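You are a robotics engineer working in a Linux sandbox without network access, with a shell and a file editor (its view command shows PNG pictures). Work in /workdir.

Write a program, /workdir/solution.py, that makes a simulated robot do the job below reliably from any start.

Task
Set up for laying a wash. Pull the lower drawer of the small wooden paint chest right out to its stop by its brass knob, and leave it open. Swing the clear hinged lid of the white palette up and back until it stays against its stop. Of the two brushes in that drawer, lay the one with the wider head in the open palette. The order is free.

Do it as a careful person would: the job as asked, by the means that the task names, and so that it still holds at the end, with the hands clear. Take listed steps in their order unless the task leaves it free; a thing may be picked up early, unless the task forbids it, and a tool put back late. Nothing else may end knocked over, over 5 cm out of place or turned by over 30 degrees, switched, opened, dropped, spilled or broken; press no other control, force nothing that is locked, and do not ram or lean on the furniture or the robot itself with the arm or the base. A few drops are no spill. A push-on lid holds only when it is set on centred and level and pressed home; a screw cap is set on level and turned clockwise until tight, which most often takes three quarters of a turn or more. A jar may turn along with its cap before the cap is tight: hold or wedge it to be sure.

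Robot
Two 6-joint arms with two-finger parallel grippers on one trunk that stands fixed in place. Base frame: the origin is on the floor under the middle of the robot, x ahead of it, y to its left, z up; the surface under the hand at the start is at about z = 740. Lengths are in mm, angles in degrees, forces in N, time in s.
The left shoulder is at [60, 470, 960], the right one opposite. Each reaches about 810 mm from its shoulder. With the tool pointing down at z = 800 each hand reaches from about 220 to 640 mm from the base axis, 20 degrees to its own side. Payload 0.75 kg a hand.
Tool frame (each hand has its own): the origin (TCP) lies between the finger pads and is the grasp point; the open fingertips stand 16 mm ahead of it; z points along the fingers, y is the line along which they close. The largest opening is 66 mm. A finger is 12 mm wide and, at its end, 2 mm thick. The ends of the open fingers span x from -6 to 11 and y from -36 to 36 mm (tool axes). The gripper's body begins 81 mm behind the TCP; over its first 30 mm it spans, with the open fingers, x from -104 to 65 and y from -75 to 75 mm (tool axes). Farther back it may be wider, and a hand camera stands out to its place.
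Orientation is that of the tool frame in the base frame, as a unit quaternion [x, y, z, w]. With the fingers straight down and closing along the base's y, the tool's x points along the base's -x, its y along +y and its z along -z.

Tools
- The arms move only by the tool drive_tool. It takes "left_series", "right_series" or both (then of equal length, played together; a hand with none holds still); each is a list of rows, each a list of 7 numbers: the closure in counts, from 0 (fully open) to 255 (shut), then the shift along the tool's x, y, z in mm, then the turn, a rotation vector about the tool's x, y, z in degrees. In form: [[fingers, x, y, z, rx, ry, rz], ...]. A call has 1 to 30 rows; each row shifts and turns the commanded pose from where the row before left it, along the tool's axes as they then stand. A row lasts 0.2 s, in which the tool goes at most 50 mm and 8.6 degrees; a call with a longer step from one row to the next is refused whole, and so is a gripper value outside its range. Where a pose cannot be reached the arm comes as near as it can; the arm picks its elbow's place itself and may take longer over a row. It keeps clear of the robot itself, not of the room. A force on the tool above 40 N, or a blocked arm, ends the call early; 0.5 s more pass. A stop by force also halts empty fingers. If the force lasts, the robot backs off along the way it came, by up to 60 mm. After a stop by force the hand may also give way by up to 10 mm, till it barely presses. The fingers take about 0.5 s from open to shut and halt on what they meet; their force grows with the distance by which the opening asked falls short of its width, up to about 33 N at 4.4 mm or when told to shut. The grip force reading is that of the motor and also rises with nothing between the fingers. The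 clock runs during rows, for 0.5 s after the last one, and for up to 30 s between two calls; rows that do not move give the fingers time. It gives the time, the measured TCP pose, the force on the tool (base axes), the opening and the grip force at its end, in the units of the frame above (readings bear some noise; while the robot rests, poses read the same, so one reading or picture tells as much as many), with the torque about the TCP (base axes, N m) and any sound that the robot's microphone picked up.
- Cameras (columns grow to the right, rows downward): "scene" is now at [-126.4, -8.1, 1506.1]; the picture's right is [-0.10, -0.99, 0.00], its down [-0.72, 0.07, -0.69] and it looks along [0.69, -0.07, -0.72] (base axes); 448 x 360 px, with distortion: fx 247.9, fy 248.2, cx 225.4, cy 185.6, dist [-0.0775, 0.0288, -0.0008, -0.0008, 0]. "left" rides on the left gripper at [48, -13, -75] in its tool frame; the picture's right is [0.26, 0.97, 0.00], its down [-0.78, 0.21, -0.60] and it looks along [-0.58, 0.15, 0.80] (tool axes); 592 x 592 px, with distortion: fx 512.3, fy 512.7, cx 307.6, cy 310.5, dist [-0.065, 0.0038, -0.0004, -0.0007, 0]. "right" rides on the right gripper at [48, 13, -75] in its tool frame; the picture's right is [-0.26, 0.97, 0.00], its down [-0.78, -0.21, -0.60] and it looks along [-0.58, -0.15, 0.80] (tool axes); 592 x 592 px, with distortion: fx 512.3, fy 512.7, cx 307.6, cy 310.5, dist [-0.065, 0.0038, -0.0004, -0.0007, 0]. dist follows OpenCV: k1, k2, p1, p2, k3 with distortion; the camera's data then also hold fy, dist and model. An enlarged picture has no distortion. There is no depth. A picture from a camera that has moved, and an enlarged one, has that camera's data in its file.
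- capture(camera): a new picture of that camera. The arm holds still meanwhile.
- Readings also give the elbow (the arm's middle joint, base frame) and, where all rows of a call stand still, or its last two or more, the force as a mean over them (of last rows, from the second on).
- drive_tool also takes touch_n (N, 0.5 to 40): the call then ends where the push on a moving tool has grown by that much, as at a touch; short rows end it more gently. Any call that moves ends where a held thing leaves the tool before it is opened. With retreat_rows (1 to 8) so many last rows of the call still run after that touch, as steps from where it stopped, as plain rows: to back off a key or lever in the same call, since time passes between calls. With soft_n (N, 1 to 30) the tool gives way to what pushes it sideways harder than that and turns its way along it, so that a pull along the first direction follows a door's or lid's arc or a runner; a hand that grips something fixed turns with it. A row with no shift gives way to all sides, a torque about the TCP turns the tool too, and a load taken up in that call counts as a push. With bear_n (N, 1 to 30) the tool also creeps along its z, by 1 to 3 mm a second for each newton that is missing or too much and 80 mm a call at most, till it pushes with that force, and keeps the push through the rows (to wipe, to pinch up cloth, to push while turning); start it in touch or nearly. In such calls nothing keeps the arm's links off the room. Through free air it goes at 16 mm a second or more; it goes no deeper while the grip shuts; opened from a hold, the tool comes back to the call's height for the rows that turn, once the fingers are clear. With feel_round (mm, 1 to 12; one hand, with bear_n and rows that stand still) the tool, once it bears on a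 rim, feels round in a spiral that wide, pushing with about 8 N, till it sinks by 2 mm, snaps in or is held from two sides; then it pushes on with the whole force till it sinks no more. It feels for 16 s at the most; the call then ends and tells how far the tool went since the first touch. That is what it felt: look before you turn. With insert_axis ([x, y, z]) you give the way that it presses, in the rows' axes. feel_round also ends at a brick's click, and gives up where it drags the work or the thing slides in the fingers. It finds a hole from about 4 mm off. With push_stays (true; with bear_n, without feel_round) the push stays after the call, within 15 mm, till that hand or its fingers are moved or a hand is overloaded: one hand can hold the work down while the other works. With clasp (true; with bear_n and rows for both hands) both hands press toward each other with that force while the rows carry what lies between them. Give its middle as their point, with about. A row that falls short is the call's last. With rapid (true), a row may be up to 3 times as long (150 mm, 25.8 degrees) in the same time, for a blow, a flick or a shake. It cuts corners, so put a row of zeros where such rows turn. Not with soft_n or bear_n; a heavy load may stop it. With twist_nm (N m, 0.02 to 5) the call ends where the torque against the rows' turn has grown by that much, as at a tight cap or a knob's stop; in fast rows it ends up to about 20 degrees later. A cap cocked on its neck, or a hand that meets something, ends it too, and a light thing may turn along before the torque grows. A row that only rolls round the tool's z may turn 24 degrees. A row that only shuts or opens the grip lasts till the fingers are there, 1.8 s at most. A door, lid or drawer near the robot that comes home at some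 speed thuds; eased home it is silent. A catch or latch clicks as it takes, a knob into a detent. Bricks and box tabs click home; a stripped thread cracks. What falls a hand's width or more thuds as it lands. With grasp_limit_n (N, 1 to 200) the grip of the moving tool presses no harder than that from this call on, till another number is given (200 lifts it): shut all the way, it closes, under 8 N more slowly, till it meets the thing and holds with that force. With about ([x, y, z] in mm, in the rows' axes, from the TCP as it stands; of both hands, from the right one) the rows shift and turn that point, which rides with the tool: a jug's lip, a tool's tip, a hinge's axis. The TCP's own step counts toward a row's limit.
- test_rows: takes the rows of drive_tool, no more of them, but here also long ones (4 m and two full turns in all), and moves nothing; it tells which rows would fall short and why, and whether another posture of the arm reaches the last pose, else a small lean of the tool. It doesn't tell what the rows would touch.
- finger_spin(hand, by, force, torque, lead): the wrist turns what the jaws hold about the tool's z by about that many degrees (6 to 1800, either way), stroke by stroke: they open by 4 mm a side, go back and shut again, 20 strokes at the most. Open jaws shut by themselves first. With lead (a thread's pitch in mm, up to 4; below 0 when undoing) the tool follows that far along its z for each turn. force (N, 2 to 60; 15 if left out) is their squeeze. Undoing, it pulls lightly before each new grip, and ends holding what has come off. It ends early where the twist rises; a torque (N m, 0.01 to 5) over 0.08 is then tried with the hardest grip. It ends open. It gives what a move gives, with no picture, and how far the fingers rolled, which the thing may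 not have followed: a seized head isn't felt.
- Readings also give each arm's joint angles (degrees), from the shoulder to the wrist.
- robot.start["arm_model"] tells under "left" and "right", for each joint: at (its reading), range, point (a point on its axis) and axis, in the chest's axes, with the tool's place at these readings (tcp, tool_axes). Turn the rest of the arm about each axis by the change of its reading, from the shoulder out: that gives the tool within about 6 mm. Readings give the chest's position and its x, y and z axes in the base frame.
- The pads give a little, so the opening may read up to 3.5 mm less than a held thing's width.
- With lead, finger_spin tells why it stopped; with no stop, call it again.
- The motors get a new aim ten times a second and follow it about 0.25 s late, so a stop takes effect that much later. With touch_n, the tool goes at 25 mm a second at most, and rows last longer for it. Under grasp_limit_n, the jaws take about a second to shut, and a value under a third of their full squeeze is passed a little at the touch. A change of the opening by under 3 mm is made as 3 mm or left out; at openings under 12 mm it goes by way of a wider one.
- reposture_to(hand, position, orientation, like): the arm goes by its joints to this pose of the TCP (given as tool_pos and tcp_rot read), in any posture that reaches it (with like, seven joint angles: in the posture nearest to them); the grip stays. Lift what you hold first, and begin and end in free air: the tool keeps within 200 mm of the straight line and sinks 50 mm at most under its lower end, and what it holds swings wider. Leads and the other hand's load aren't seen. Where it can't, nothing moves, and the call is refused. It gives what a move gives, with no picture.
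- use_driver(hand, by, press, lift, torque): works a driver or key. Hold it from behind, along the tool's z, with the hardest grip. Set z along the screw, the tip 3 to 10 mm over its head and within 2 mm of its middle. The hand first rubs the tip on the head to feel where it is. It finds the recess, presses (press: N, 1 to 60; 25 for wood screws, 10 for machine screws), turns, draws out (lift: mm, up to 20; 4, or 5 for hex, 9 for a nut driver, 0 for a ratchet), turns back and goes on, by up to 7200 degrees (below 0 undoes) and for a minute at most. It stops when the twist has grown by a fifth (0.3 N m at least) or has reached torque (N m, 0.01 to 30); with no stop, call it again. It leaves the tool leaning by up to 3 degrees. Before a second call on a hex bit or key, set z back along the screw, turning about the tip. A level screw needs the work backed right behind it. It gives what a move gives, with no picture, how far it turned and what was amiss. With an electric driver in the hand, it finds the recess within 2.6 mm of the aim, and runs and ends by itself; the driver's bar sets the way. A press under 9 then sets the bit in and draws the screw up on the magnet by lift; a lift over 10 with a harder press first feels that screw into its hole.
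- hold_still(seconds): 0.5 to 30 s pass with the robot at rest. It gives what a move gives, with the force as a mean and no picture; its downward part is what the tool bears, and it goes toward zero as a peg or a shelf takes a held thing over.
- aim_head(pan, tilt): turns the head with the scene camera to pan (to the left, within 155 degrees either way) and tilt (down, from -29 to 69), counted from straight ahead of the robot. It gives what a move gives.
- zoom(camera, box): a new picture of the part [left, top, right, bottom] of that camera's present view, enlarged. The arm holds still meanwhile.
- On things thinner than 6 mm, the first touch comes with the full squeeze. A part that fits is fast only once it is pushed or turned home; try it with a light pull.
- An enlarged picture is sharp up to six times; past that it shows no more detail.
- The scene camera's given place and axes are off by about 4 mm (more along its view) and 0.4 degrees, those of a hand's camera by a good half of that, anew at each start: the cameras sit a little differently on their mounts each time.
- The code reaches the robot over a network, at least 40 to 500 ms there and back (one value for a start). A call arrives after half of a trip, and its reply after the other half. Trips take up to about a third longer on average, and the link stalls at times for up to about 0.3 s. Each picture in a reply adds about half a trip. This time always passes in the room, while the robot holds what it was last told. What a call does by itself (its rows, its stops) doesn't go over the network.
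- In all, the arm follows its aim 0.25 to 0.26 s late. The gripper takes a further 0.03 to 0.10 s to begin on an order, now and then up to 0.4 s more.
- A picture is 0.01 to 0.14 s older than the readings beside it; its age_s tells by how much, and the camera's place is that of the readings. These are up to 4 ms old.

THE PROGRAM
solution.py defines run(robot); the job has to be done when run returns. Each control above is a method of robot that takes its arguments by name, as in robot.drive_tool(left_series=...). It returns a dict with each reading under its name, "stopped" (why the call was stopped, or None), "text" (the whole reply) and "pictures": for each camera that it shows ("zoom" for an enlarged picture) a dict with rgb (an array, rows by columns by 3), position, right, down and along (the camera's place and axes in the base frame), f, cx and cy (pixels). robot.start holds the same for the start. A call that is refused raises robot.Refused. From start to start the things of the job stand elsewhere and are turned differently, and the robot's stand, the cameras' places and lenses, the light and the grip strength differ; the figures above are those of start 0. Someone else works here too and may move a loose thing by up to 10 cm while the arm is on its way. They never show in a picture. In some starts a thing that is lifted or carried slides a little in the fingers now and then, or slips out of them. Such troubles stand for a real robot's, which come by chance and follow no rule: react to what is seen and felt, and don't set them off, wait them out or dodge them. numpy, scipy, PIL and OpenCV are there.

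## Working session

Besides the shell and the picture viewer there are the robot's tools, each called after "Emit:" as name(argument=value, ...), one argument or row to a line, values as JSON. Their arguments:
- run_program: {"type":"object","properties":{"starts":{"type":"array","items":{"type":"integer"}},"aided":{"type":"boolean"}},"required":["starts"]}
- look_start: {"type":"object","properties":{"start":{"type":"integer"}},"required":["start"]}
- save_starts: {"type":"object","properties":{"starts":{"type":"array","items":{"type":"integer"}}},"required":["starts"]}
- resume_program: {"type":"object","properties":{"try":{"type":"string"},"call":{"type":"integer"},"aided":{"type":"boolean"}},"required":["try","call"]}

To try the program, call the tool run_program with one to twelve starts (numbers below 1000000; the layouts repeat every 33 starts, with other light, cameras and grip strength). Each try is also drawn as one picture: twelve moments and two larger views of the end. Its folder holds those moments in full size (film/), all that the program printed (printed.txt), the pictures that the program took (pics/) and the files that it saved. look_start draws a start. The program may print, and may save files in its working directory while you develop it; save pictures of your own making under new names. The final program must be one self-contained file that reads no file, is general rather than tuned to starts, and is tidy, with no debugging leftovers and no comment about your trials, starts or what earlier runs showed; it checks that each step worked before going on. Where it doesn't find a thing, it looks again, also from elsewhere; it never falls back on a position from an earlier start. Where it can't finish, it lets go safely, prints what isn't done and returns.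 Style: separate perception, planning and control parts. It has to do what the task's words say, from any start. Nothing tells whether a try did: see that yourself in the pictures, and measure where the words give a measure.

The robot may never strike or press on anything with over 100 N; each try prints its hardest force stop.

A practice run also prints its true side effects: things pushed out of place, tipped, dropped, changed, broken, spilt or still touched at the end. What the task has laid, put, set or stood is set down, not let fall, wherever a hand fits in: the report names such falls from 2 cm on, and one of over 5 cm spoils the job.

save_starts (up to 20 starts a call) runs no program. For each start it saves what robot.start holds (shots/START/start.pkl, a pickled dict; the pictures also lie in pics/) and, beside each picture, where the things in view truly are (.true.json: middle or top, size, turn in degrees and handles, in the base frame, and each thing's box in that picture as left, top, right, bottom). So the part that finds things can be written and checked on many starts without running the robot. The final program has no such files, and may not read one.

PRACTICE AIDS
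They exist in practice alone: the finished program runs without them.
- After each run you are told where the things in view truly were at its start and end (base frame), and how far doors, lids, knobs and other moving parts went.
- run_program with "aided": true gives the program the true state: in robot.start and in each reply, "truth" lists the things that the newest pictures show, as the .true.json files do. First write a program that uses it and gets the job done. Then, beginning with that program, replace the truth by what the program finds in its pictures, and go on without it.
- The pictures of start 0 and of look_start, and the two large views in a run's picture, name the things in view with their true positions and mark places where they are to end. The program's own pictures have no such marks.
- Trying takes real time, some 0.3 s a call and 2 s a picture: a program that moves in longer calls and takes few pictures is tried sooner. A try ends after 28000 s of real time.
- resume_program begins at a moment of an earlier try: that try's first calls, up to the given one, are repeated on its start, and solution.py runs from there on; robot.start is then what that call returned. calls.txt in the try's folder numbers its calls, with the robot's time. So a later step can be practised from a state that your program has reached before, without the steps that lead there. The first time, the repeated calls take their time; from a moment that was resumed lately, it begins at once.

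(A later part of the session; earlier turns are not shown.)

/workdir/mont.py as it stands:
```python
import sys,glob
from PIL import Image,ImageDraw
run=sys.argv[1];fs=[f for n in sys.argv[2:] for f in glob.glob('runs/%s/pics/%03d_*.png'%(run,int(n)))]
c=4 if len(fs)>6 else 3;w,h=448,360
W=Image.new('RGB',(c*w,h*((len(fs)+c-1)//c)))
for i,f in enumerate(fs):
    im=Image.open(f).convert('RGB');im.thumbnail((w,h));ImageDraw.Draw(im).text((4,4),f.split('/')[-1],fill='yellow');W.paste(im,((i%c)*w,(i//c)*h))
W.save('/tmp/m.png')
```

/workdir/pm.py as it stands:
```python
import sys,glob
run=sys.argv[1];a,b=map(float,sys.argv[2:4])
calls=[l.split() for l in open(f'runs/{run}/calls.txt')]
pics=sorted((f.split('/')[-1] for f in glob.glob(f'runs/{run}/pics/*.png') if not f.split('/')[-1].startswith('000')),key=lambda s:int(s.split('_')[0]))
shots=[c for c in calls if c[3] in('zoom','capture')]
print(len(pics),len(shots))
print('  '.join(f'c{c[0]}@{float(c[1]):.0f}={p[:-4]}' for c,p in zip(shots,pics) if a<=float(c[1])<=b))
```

```bash
cd /workdir; grep -n "^def \|^class \|^[A-Z_]* = " src/1_perception.py; sed -n '/^HANDLE_HALF\|^# ---- the brush/,$p' src/1_perception.py; grep -n "HANDLE\|BRUSH_END\|WIDE_HEAD\|DRAWER_FLOOR\|TRAY_FLOOR\|TRAY_TOP" src/0_geometry.py; python3 pm.py 127_start333 600 900
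```

```text
6:class View:
56:def at_height(origin, rays, z):
60:def lightness(rgb):
64:def light_rectangles(view, half, z, count=3):
93:RIM_STRETCHES = 88
96:def mark_rim(view, palette, search):
117:def rim_misses(marks, palette):
123:def fit_rim(view, guess, searches=(16, 6, 3)):
136:def paint_at(view, frame, ys, z):
142:def face_tab(view, palette):
149:def fit_tray(view, guess):
161:def vividness(view, palette):
169:def is_unveiled(now, veiled):
177:def paint_features(view, palette):
184:def match_paint(reference, view, palette):
200:def track_paint(reference, view, palette):
211:def is_tipped(reference, view, palette):
225:def fit_arm(name, looks, reference, palette):
259:def brassiness(rgb):
264:def brass_blobs(rgb):
269:def fit_chest(view, guess):
292:def measure_travel(view, chest):
304:def find_knob(view, expected):
321:def track_chest(before, after, chest):
336:def maroon_at(view, frame, xs, ys):
341:def ferrule(view, frame):
350:def fit_brush(view, line):
367:def sight_handle(view, brush, station):
377:def is_wide(brush):
381:def is_new(frame, brushes):
386:def find_brushes(view, plane, radius):
407:def sight_grip(view, tool, grip):
# ---- the brushes ----

Brush = namedtuple("Brush", "frame width")


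def maroon_at(view, frame, xs, ys):
    yellow, red = brassiness(view.colours(place(frame, points(xs[:, None], ys, 0))))
    return red - yellow


def ferrule(view, frame):
    """How much brass there is beyond the handle's end at +x, and how wide it is where the bristles begin."""
    xs, ys = HANDLE_HALF + np.arange(6.0, 31), np.arange(-24, 25.0)
    yellow = np.nan_to_num(brassiness(view.colours(place(frame, points(xs[:, None], ys, 0))))[0])
    brass = ndimage.gaussian_filter(yellow, 1.0) - max(np.median(yellow[:, :6]), np.median(yellow[:, -6:]))
    level = brass[:, abs(ys) < 4].mean()
    return level, np.percentile((brass > abs(level) / 2).sum(1), 85)


def fit_brush(view, line):
    """The brush whose handle lies along this frame's x. The handle is thickest near the brass ferrule."""
    xs = np.arange(-140, 141.0)
    seen = maroon_at(view, line, xs, np.arange(-10, 10.1, 0.5))
    maroon, in_picture = np.nan_to_num(seen), ~np.isnan(seen).any(1)
    thickness = (maroon > np.percentile(maroon.max(1), 90) * 0.4).sum(1) + 0.01

    def likeness(x, end):
        shape = np.interp(end * (xs - x), *HANDLE_SHAPE, left=0, right=0) * in_picture + 0.01
        brass, _ = ferrule(view, line @ flat_pose(x, 0, 90 - 90 * end))
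        return unit(shape) @ unit(thickness) + 0.3 * np.clip(brass, 0, 0.08)

    x, end = max(itertools.product(np.arange(-50, 51, 2), (1, -1)), key=lambda option: likeness(*option))
    frame = line @ flat_pose(x, 0, 90 - 90 * end)
    return Brush(frame, ferrule(view, frame)[1])


def sight_handle(view, brush, station):
    """How far to the side of its expected place a hand camera sees this station of the handle; or None."""
    xs, ys = np.arange(-HANDLE_HALF, BRUSH_END), np.arange(-22, 22.1, 0.5)
    maroon = ndimage.gaussian_filter(np.nan_to_num(maroon_at(view, brush, xs, ys)), (2, 5))
    ridge = maroon[:, 20:-20] - np.maximum(maroon[:, :-40], maroon[:, 40:])
    here, beyond = (ridge[abs(xs - x) < 15].mean(0) for x in (station, HANDLE_HALF + 35))
    note("sight", here.max(), beyond[here.argmax()])
    return ys[20:-20][here.argmax()] if here.max() > max(0.12, 2 * beyond[here.argmax()]) else None


def is_wide(brush):
    return 0.57 < brush.width / WIDE_HEAD < 1.35


def is_new(frame, brushes):
    """Whether a handle here is another than those of these brushes."""
    return all((abs(place(np.linalg.inv(brush.frame), frame[:3, 3]))[:2] > [120, 12]).any() for brush in brushes)


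def find_brushes(view, plane, radius):
    """The brushes in a frame's x-y plane, known by their maroon handles; the widest head comes first."""
    step = 2.0
    ticks = np.arange(-radius, radius + 1, step)
    found = []
    for yaw in np.arange(0, 180, 2.0):
        frame = plane @ flat_pose(0, 0, yaw)
        seen = maroon_at(view, frame, ticks, ticks)
        maroon = cv2.GaussianBlur(np.nan_to_num(seen), (0, 0), 1.2)
        ridge = maroon - np.maximum(np.roll(maroon, 5, 1), np.roll(maroon, -5, 1))
        evidence = np.where(np.isnan(seen), 0.25, np.tanh(np.maximum(ridge, 0) / 0.15))
        score = ndimage.uniform_filter(evidence, (int(2 * HANDLE_HALF / step) + 1, 3))
        for i, j in np.argwhere((score > 0.55) & (score == ndimage.maximum_filter(score, (61, 9)))):
            found.append((score[i, j], frame @ flat_pose(ticks[i], ticks[j], 0)))
    brushes = []
    for _, line in sorted(found, key=lambda item: -item[0]):
        if is_new(line, brushes):
            brushes.append(fit_brush(view, line))
    return sorted(brushes, key=lambda brush: -brush.width)


def sight_grip(view, tool, grip):
    """A hand's pose on the brush that it holds, which may have slid and turned between the pads; or None."""
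    held = tool @ np.linalg.inv(grip)
    along, normal = held[:3, 0], tool[:3, 1]
    plane = pose(np.column_stack([along, np.cross(normal, along), normal]), held[:3, 3])
    for brush in find_brushes(view, plane, 140):
        pinch = place(np.linalg.inv(brush.frame) @ tool, (TIP - HANDLE_RADIUS) * Z)
        if abs(pinch[0]) < HANDLE_HALF and abs(pinch[1]) < 15 and brush.frame[:3, 0] @ along > -0.2:
            return np.linalg.inv(brush.frame @ np.linalg.inv(plane) @ held) @ tool
    return None
24:TRAY_FLOOR = 744.0
25:TRAY_TOP = 773.0
47:DRAWER_FLOOR = 756.0
50:HANDLE_HALF = 74.0
51:HANDLE_RADIUS = 6.0
52:HANDLE_SHAPE = ((-HANDLE_HALF, 30.0, HANDLE_HALF), (4.5, 11.0, 8.5))
53:BRUSH_END = 136.0
54:WIDE_HEAD = 30.0
249 249
c222@615=260_zoom  c223@616=261_zoom  c224@616=262_zoom  c225@616=263_zoom  c226@616=264_zoom  c227@616=265_zoom  c235@635=274_right  c254@712=295_zoom  c266@752=308_zoom  c267@752=309_zoom  c268@752=310_zoom  c269@752=311_zoom  c270@752=312_zoom  c279@793=322_zoom  c280@793=323_zoom  c281@793=324_zoom  c282@793=325_zoom  c283@794=326_zoom  c284@794=327_zoom  c285@794=328_zoom  c289@804=332_right  c293@817=336_right  c298@830=341_left  c302@846=346_left  c303@846=347_zoom  c304@847=348_zoom  c305@847=349_zoom  c306@848=350_zoom  c307@848=351_zoom  c308@849=352_zoom  c309@849=353_zoom  c310@850=354_zoom  c311@851=355_zoom  c312@851=356_zoom  c313@852=357_zoom  c314@852=358_zoom  c325@892=370_zoom  c326@892=371_zoom  c327@892=372_zoom  c328@892=373_zoom  c329@892=374_zoom  c330@892=375_zoom  c331@893=376_zoom
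```

Emit:
resume_program(
  try="127_start329",
  call=367,
  aided=true,
)

```text
start 329: the program ran to its end; ended at 1135 s after 4 calls; force stops 0; side effects: palette was pushed out of place; wash brush was dropped, not set down; wide wash brush was let fall 10 cm into its place; picture: runs/130_start329/film.png
truly, at the start (base frame, mm): lower paint drawer middle [784.0, -191.0, 769.0], slid to 0.0 (shut 0.0, open 155.0); palette lid middle [444.0, 141.0, 784.0], turned to -0.0 degrees (shut 0.0, open 109.0); palette middle [444.0, 138.0, 756.0], turned 83.0 degrees
truly, at the end (base frame, mm): lower paint drawer middle [628.0, -208.0, 769.0], slid to 153.3 (shut 0.0, open 155.0); palette lid middle [550.0, 279.0, 867.0], turned to 109.0 degrees (shut 0.0, open 109.0); wide wash brush middle [424.0, 158.0, 745.0], turned 162.0 degrees; palette middle [604.0, 451.0, 772.0], turned 75.0 degrees
truly, parts that move: lower paint drawer slides from 0 (shut) to 155 (open) mm: 0 at the start, 0 to 153.3 on the way, 153.3 at the end; palette lid turns from 0 (shut) to 109 (open) degrees: -0 at the start, -0 to 109 on the way, 109 at the end; upper paint drawer slides from 0 (shut) to 155 (open) mm: 0 at the start, 0 to 0 on the way, 0 at the end
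{}
{'name': 'lower paint drawer', 'centre': [628.0, -208.0, 769.0], 'handles': [[521.0, -218.0, 781.0]], 'moves': 'slides', 'axis': [-1.0, -0.09, 0.0], 'now': 153.3, 'shut_open': [0.0, 155.0]}
{'name': 'palette lid', 'centre': [550.0, 279.0, 867.0], 'handles': [[530.0, 248.0, 980.0]], 'moves': 'turns', 'axis': [0.96, -0.25, 0.1], 'pivot': [576.0, 342.0, 768.0], 'now': 109.0, 'shut_open': [0.0, 109.0]}
{'name': 'wide wash brush', 'centre': [424.0, 158.0, 745.0], 'size': [209.0, 30.0, 11.0], 'yaw': 162.0, 'tilt': 180, 'foot_top_z': [739.0, 752.0]}
{'name': 'palette', 'centre': [604.0, 451.0, 772.0], 'size': [214.0, 312.0, 33.0], 'yaw': 75.0, 'tilt': 6, 'foot_top_z': [740.0, 803.0]}
```

```bash
cd /workdir; python3 mont.py 127_start333 274 295 308 322 326 327 332 336 347 348 349 353
```

```text
(no output)
```

View /tmp/m.png

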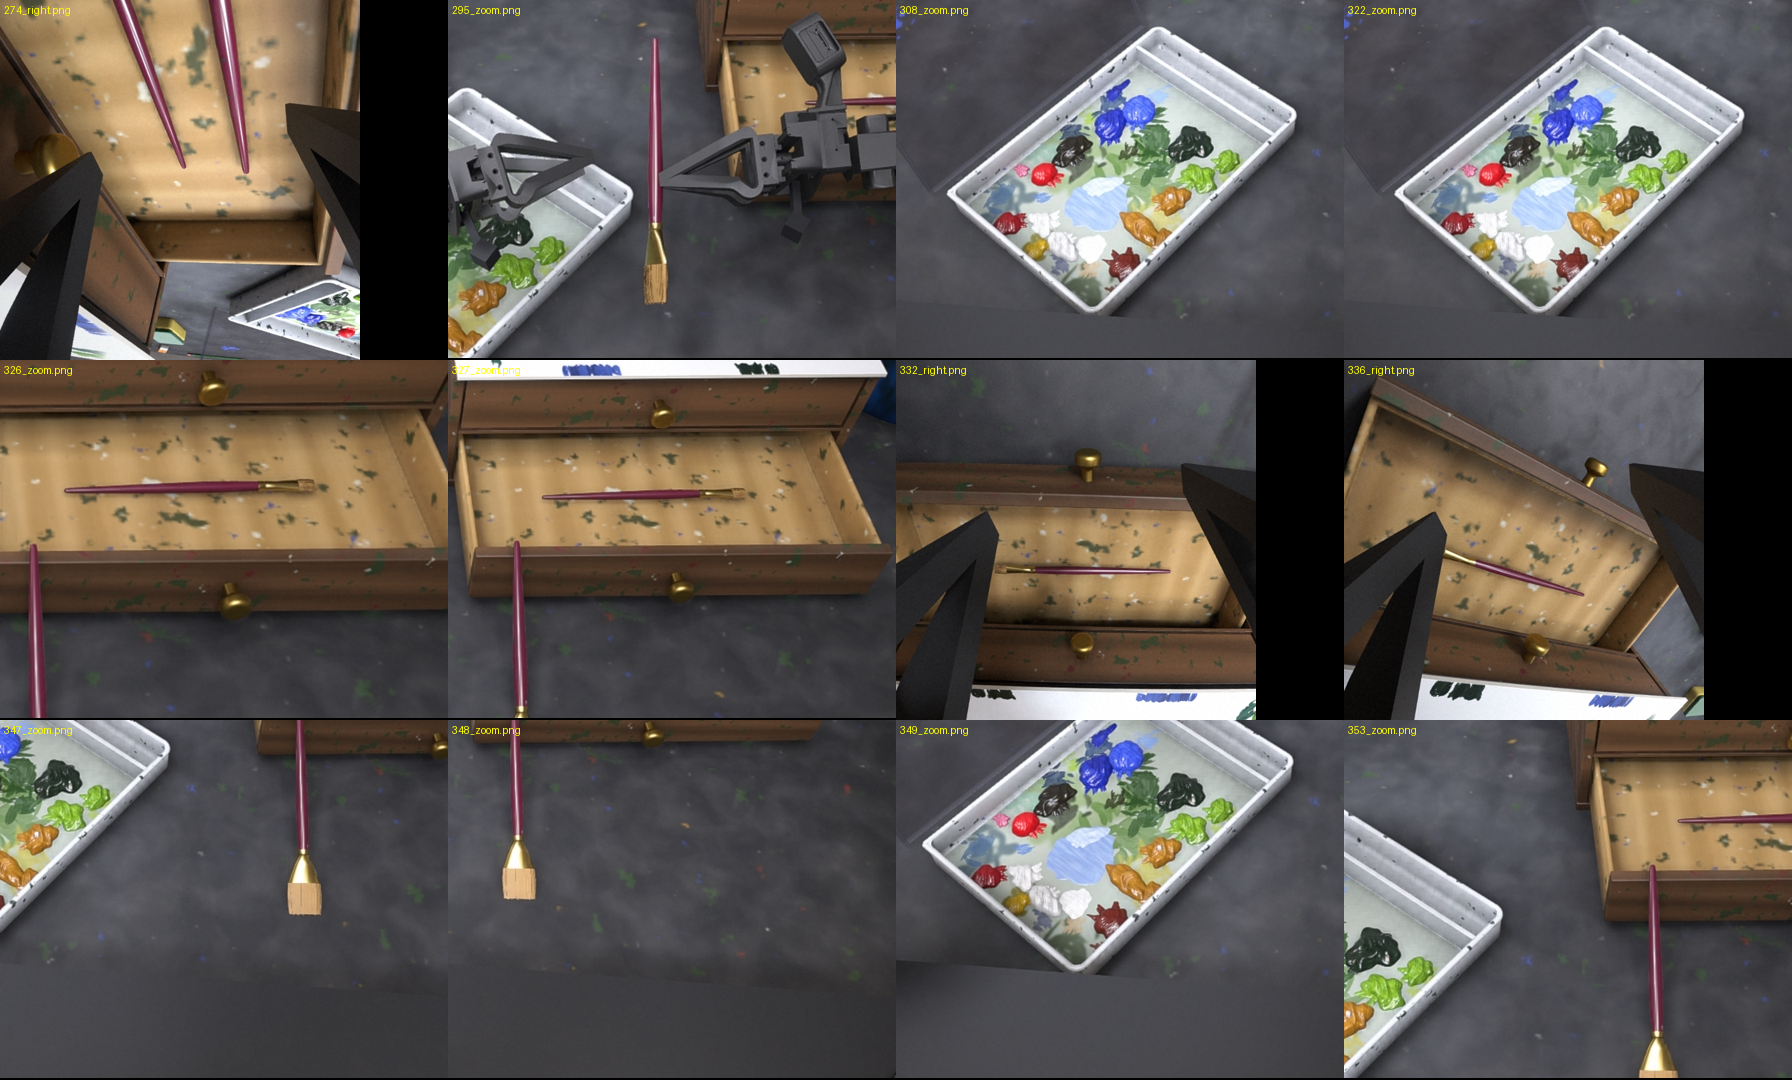

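```bash
cd /workdir; sed -n 1,62p src/1_perception.py; sed -n 58,156p src/0_geometry.py; cat dev/t_job.py; cat dev/t_over.py
```

```text
# ======================================================================================
# Perception: from pictures to poses
# ======================================================================================


class View:
    """One picture with its camera."""

    def __init__(self, picture):
        u, _, vt = np.linalg.svd(np.array([picture[k] for k in ("right", "down", "along")], float).T)
        self.rgb = np.ascontiguousarray(picture["rgb"], np.uint8)
        self.pose = pose(u @ vt, picture["position"])
        self.focal = np.array([picture["f"], picture.get("fy") or picture["f"]], float)
        self.centre = np.array([picture["cx"], picture["cy"]], float)
        self.size = np.array(self.rgb.shape[1::-1])
        self.dist = np.zeros(5) if picture.get("dist") is None else np.array(picture["dist"], float)

    @property
    def position(self):
        return self.pose[:3, 3]

    def _distort(self, xy):
        k1, k2, p1, p2 = self.dist[:4]
        x, y = xy[..., 0], xy[..., 1]
        r = np.minimum(x * x + y * y, 2.5)
        gain = 1 + k1 * r + k2 * r * r
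        return np.stack([x * gain + 2 * p1 * x * y + p2 * (r + 2 * x * x),
                         y * gain + 2 * p2 * x * y + p1 * (r + 2 * y * y)], -1)

    def pixels(self, spots):
        local = (spots - self.position) @ self.pose[:3, :3]
        xy = np.clip(local[..., :2] / np.maximum(local[..., 2:], 1.0), -5, 5)
        return self._distort(xy) * self.focal + self.centre

    def rays(self, pixels):
        seen = (np.asarray(pixels, float) - self.centre) / self.focal
        xy = seen
        for _ in range(6):
            xy = xy + seen - self._distort(xy)
        return unit(points(xy[..., 0], xy[..., 1], 1.0) @ self.pose[:3, :3].T)

    def colours(self, spots):
        """The colours seen at a two-dimensional array of places; NaN outside the picture."""
        uv = self.pixels(spots).astype(np.float32)
        return cv2.remap(self.rgb.astype(np.float32), uv[..., 0], uv[..., 1], cv2.INTER_LINEAR,
                         borderValue=(np.nan,) * 3)

    def box_around(self, spots):
        """A part of the picture, of the picture's own shape, that holds these places."""
        uv = self.pixels(spots).reshape(-1, 2)
        half = self.size / 2 * np.clip((np.ptp(uv, axis=0) / self.size).max(), 1 / 6, 1)
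        middle = np.clip((uv.min(0) + uv.max(0)) / 2, half, self.size - half)
        return [float(v) for v in (*(middle - half), *(middle + half))]


def at_height(origin, rays, z):
    return origin + rays * (z - origin[2]) / rays[..., 2:]


def lightness(rgb):
    return np.log(rgb.min(-1) + 15.0)

TIP = 16.0
JOINT_LOW = np.array([-175.0, -104, 2, -175, -105, -175])
JOINT_HIGH = np.array([175.0, 70, 178, 175, 126, 175])
X, Y, Z = np.eye(3)


class Trouble(Exception):
    """A step did not work."""


def norm(v):
    return np.linalg.norm(v, axis=-1)


def unit(v):
    return v / norm(v)[..., None]


def wrap(angle):
    return (angle + 180.0) % 360.0 - 180.0


def azimuth(v):
    return np.degrees(np.arctan2(v[..., 1], v[..., 0]))


def points(x, y, z):
    return np.stack(np.broadcast_arrays(x, y, z), -1).astype(float)


def grid(*values):
    """Every combination of the values, one array for each argument."""
    return np.array(list(itertools.product(*values)), float).T


def spin(axis, angle):
    a = np.radians(np.asarray(angle, float))[..., None, None]
    k = np.cross(np.eye(3), axis)
    return np.eye(3) + np.sin(a) * k + (1 - np.cos(a)) * (k @ k)


def pose(rot=np.eye(3), pos=np.zeros(3)):
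    pos = np.asarray(pos, float)
    out = np.zeros(np.broadcast_shapes(rot.shape[:-2], pos.shape[:-1]) + (4, 4))
    out[..., :3, :3], out[..., :3, 3], out[..., 3, 3] = rot, pos, 1.0
    return out


def shift(by):
    return pose(pos=by)


def flat_pose(x, y, yaw):
    return pose(spin(Z, yaw), points(x, y, 0.0))


def yaw_of(frame):
    return azimuth(frame[..., :3, 0])


def turned_about(point, rot):
    return shift(point) @ pose(rot) @ shift(-point)


def small_turn(degrees):
    return Rotation.from_rotvec(np.radians(degrees)).as_matrix()


def turn_between(a, b):
    """The rotation vector that takes pose a to pose b, in a's axes."""
    return np.degrees(Rotation.from_matrix(a[:3, :3].T @ b[:3, :3]).as_rotvec())


def place(frame, local):
    """Points given in a frame, in the base frame."""
    return (frame[..., :3, :3] @ np.asarray(local, float)[..., None])[..., 0] + frame[..., :3, 3]


def apart(a, b):
    """How far two poses of a thing differ: distance, and difference in heading."""
    return norm(a[..., :2, 3] - b[..., :2, 3]), abs(wrap(yaw_of(a) - yaw_of(b)))


def mismatch(a, b):
    """About how far the corners of a thing the size of the palette differ between two poses."""
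    distance, turn = apart(a, b)
    return distance + 3 * turn


def blend(a, b, count):
    turn = turn_between(a, b)
    return np.array([pose(a[:3, :3] @ small_turn(turn * t), a[:3, 3] + (b - a)[:3, 3] * t)
                     for t in np.linspace(0, 1, count)])


def tool_rot(heading, dip, roll=0.0):
    """Fingers pointing along a heading and dipped below level; without roll the jaws close level."""
    return spin(Z, heading) @ spin(Y, dip) @ spin(X, roll) @ spin(Y, 90.0)

# offline run of the whole Job with ideal motion and perception: finds planning failures
from lib import *
import lib,sys,os,time,traceback,pickle
from t_all import scene,rel
START={'left':np.array([0.1,-3.8,89,-0.1,95.5,0.2]),'right':np.array([28.2,0.5,83,0,97.1,28.1])}
class FArm:
    def __init__(s,n):
        s.name=n;s.nominal=s.model=ArmModel(n);s.joints=START[n];s.width=s.opening=66.
    tool=property(lambda s:s.model.tool(s.joints))
class FMotion:
    def __init__(s,robot): s.arms={n:FArm(n) for n in SIDES}
    def follow(s,paths,*a,**k):
        for n,p in paths.items(): s.arms[n].joints=np.atleast_2d(p)[-1]+W.rng.normal(size=6)*.1
    arrive=travel=follow
    def rest(s,n): pass
    def miss(s,n,g): return np.zeros(3)
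    def jaws(s,n,o):
        a=s.arms[n];a.opening=o;f=sys._getframe(1).f_code.co_name
        a.width=min(o,66) if o else {'drag':TAB_WIDTH,'take_knob':KNOB_SIZE,'put_back':TRAY_WALL}.get(f,9.)
        return a.width
class FEyes:
    def __init__(s,r): s.wide=s;s.position=np.array([-131.,7,1499])
    def __getattr__(s,k): return lambda *a,**k:None
class W: pass
lib.Motion,lib.Eyes=FMotion,FEyes
lib.is_tipped=lambda *a:W.job.used<W.need
lib.find_knob=lambda v,e:e+W.rng.normal(size=3)*2
lib.sight_handle=lambda *a:W.rng.normal()*2
lib.sight_grip=lambda *a:None
lib.measure_travel=lambda *a:W.job.travel
lib.is_unveiled=lambda *a:W.job.lid_angle==LID_STOP
lib.fit_arm=lambda n,*a:(W.ms[n],1)
lib.paint_features=lib.vividness=lambda *a:1
jit=lambda p,d,y:shift([*W.rng.normal(size=2)*d,0])@p@flat_pose(0,0,W.rng.normal()*y)
J0=Job
class J(J0):
    def __init__(s,r): J0.__init__(s,r);W.job=s
    def find_palette(s): return W.p
    def find_chest(s): return W.c
    def follow_chest(s):
        if s.travel>150 and sys._getframe(1).f_code.co_name=='draw_to_stop': W.c=W.c@shift(-2*X)
        s.chest=W.c
    def confirm_palette(s,w=5): return np.zeros(3) if w<30 else W.rng.normal(size=3)*[4,4,0]
    def find_brush(s): return W.b if W.b is not None else W.c@W.b0
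    def shove(s,g): W.log.append('shove'+(rel(g,s.home).replace(' ','_') if os.environ.get('V') else ''));J0.shove(s,g);W.p=jit(g,2,.6)
    def pry(s):
        W.log.append('pry');s.used=s.pry_force;J0.pry(s);W.p=jit(W.p,4,1.5)
    def swing(s): W.log.append('swing');J0.swing(s);W.p=jit(W.p,2,1)
    def pull(s): W.log.append('pull');J0.pull(s)
    def put_back(s):
        W.log.append('tow');pt=lib.plan_tow;G=[]
        lib.plan_tow=lambda m,a,g,b:(G.append(g),pt(m,a,g,b))[1]
        try: J0.put_back(s)
        finally: lib.plan_tow=pt
        n=jit(G[0],2,.6)
        if W.b is not None: W.b=n@np.linalg.inv(W.p)@W.b
        W.p=n
    def nudge(s,m):
        W.log.append('nudge');J0.nudge(s,m);t=s.models[m.name].tool(m.joints[[2,-3]]);W.p=jit(shift((t[1]-t[0])[:3,3])@W.p,3,2)
    def hand_over(s): W.log.append('over');J0.hand_over(s)
    def set_down(s,m): W.b=s.holder.model.tool(m.joints[3])@np.linalg.inv(s.grip);J0.set_down(s,m)
lib.Job=J;lib.TROUBLES_IN_A_ROW=2
def note(t,*a):
    if t=='TROUBLE':
        W.log.append('TROUBLE[%s <%s>]'%(a[0],' '.join(f.name for f in traceback.extract_tb(a[0].__traceback__)[2:] if 'lib' in f.filename)))
lib.note=note;lib.print=lambda *a:W.log.append(a[0]) if a[0]!='Trouble:' else 0
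pt=lib.plan_transit
def pt2(*a):
    t=time.time()
    try:
        r=pt(*a)
        if len(r)>1 and os.environ.get('DUMP'): pickle.dump(a,open('/tmp/tr/%d_%d_%d.pkl'%(*W.key,time.time()*1000),'wb'))
        return r
    except Trouble: pickle.dump(a,open('/tmp/transit_%d_%d.pkl'%W.key,'wb'));raise
    finally: W.slow=max(W.slow,time.time()-t)
lib.plan_transit=pt2
class Rob: Refused=KeyError
def one(a):
    W.key=a;W.rng=r=np.random.default_rng(a[0]*100+a[1]);W.ms,W.p,W.c=scene(*a);home=W.p;W.log=[];W.b=None;W.slow=0
    W.need=r.choice([20,20,20,28,36])
    W.b0=pose(spin(Z,r.choice([90,-90])+r.uniform(-5,5)),[r.uniform(-82,-45),r.uniform(-45,45),DRAWER_FLOOR+HANDLE_RADIUS])
    if not os.environ.get('WIDE'): W.b0=pose(spin(Z,-90+r.uniform(-5,5)),[r.uniform(-70,-50),r.choice([29,r.uniform(-30,95)]),DRAWER_FLOOR+HANDLE_RADIUS])
    W.log.append('b%.0f,%.0f,%.0f'%(*W.b0[:2,3],yaw_of(W.b0)))
    t=time.time();lib.run(Rob)
    return '%2d/%d %s %s %.0fs transit%.1f'%(*a,rel(W.p,home),' '.join(W.log),time.time()-t,W.slow)+(' DISPLACED' if apart(W.p,home)[0]>50 or apart(W.p,home)[1]>30 else '')
if __name__=='__main__':
    from multiprocessing import Pool
    K=int(os.environ.get("K",2));K0=int(os.environ.get("K0",0))
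    for r in Pool(2).imap(one,[(s,k) for s in [int(a) for a in sys.argv[1:]] or [i for i in range(33) if i not in(6,8)] for k in range(K0,K0+K)]): print(r,flush=True)
from t_job import *
f0=FMotion.follow
def f1(s,paths,*a,**k):
    j=W.job
    for n,p in paths.items():
        arm=s.arms[n]
        if arm is j.holder:
            who=[f.name for f in traceback.extract_stack() if f.filename.endswith('lib.py') and f.name in('pick','hand_over','move_brush','put_aside','park','withdraw')][-1]
            q=np.vstack([arm.joints,p]);q=np.concatenate([np.linspace(a,b,20) for a,b in zip(q,q[1:])])
            c=place(np.linalg.inv(j.chest@TABLE_EDGE)@arm.model.tool(q)@np.linalg.inv(j.grip),[BALANCE,0,0])
            W.pts.setdefault(who,[]).append(c)
    f0(s,paths,*a,**k)
FMotion.follow=FMotion.arrive=FMotion.travel=f1
import lib
def n2(t,*a):
    if t=='meeting': W.meet+=' M[face%.2f x%d z%d h%d r%d]'%a[3:]
    if t=='meet': W.meet+='%.0f/%.0f'%(a[0].score,a[1].score)
    note(t,*a)
lib.note=n2
if os.environ.get('SLID'):
    def sg(v,tool,grip):
        W.n+=1
        if W.n==1:
            c=turned_about(TIP*Z-HANDLE_RADIUS*Z,spin(Y,W.rng.choice([-1,1])*W.rng.uniform(12,35)))
            return grip@c
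    lib.sight_grip=sg;lib.TROUBLES_IN_A_ROW=3
def two(a):
    W.meet='';W.n=0;W.pts={};r=one(a);o=r[:5]+(' Done ' if 'Done.' in r and 'TROUBLE' not in r else r)+r.split()[-2]+W.meet
    for k,v in W.pts.items():
        c=np.concatenate(v)
        if k!='pick': o+=' | %s x%.0f y%.0f..%.0f z%.0f end(%.0f,%.0f,%.0f) len%.0f'%(k[:4],c[:,0].min(),c[:,1].min(),c[:,1].max(),c[:,2].max(),*c[-1],norm(np.diff(c,axis=0)).sum())
    return o
if __name__=='__main__':
    from multiprocessing import Pool
    K=int(os.environ.get("K",1));K0=int(os.environ.get("K0",0))
    for r in Pool(2).imap(two,[(s,k) for s in [int(a) for a in sys.argv[1:]] or [i for i in range(33) if i not in(6,8)] for k in range(K0,K0+K)]): print(r,flush=True)
```

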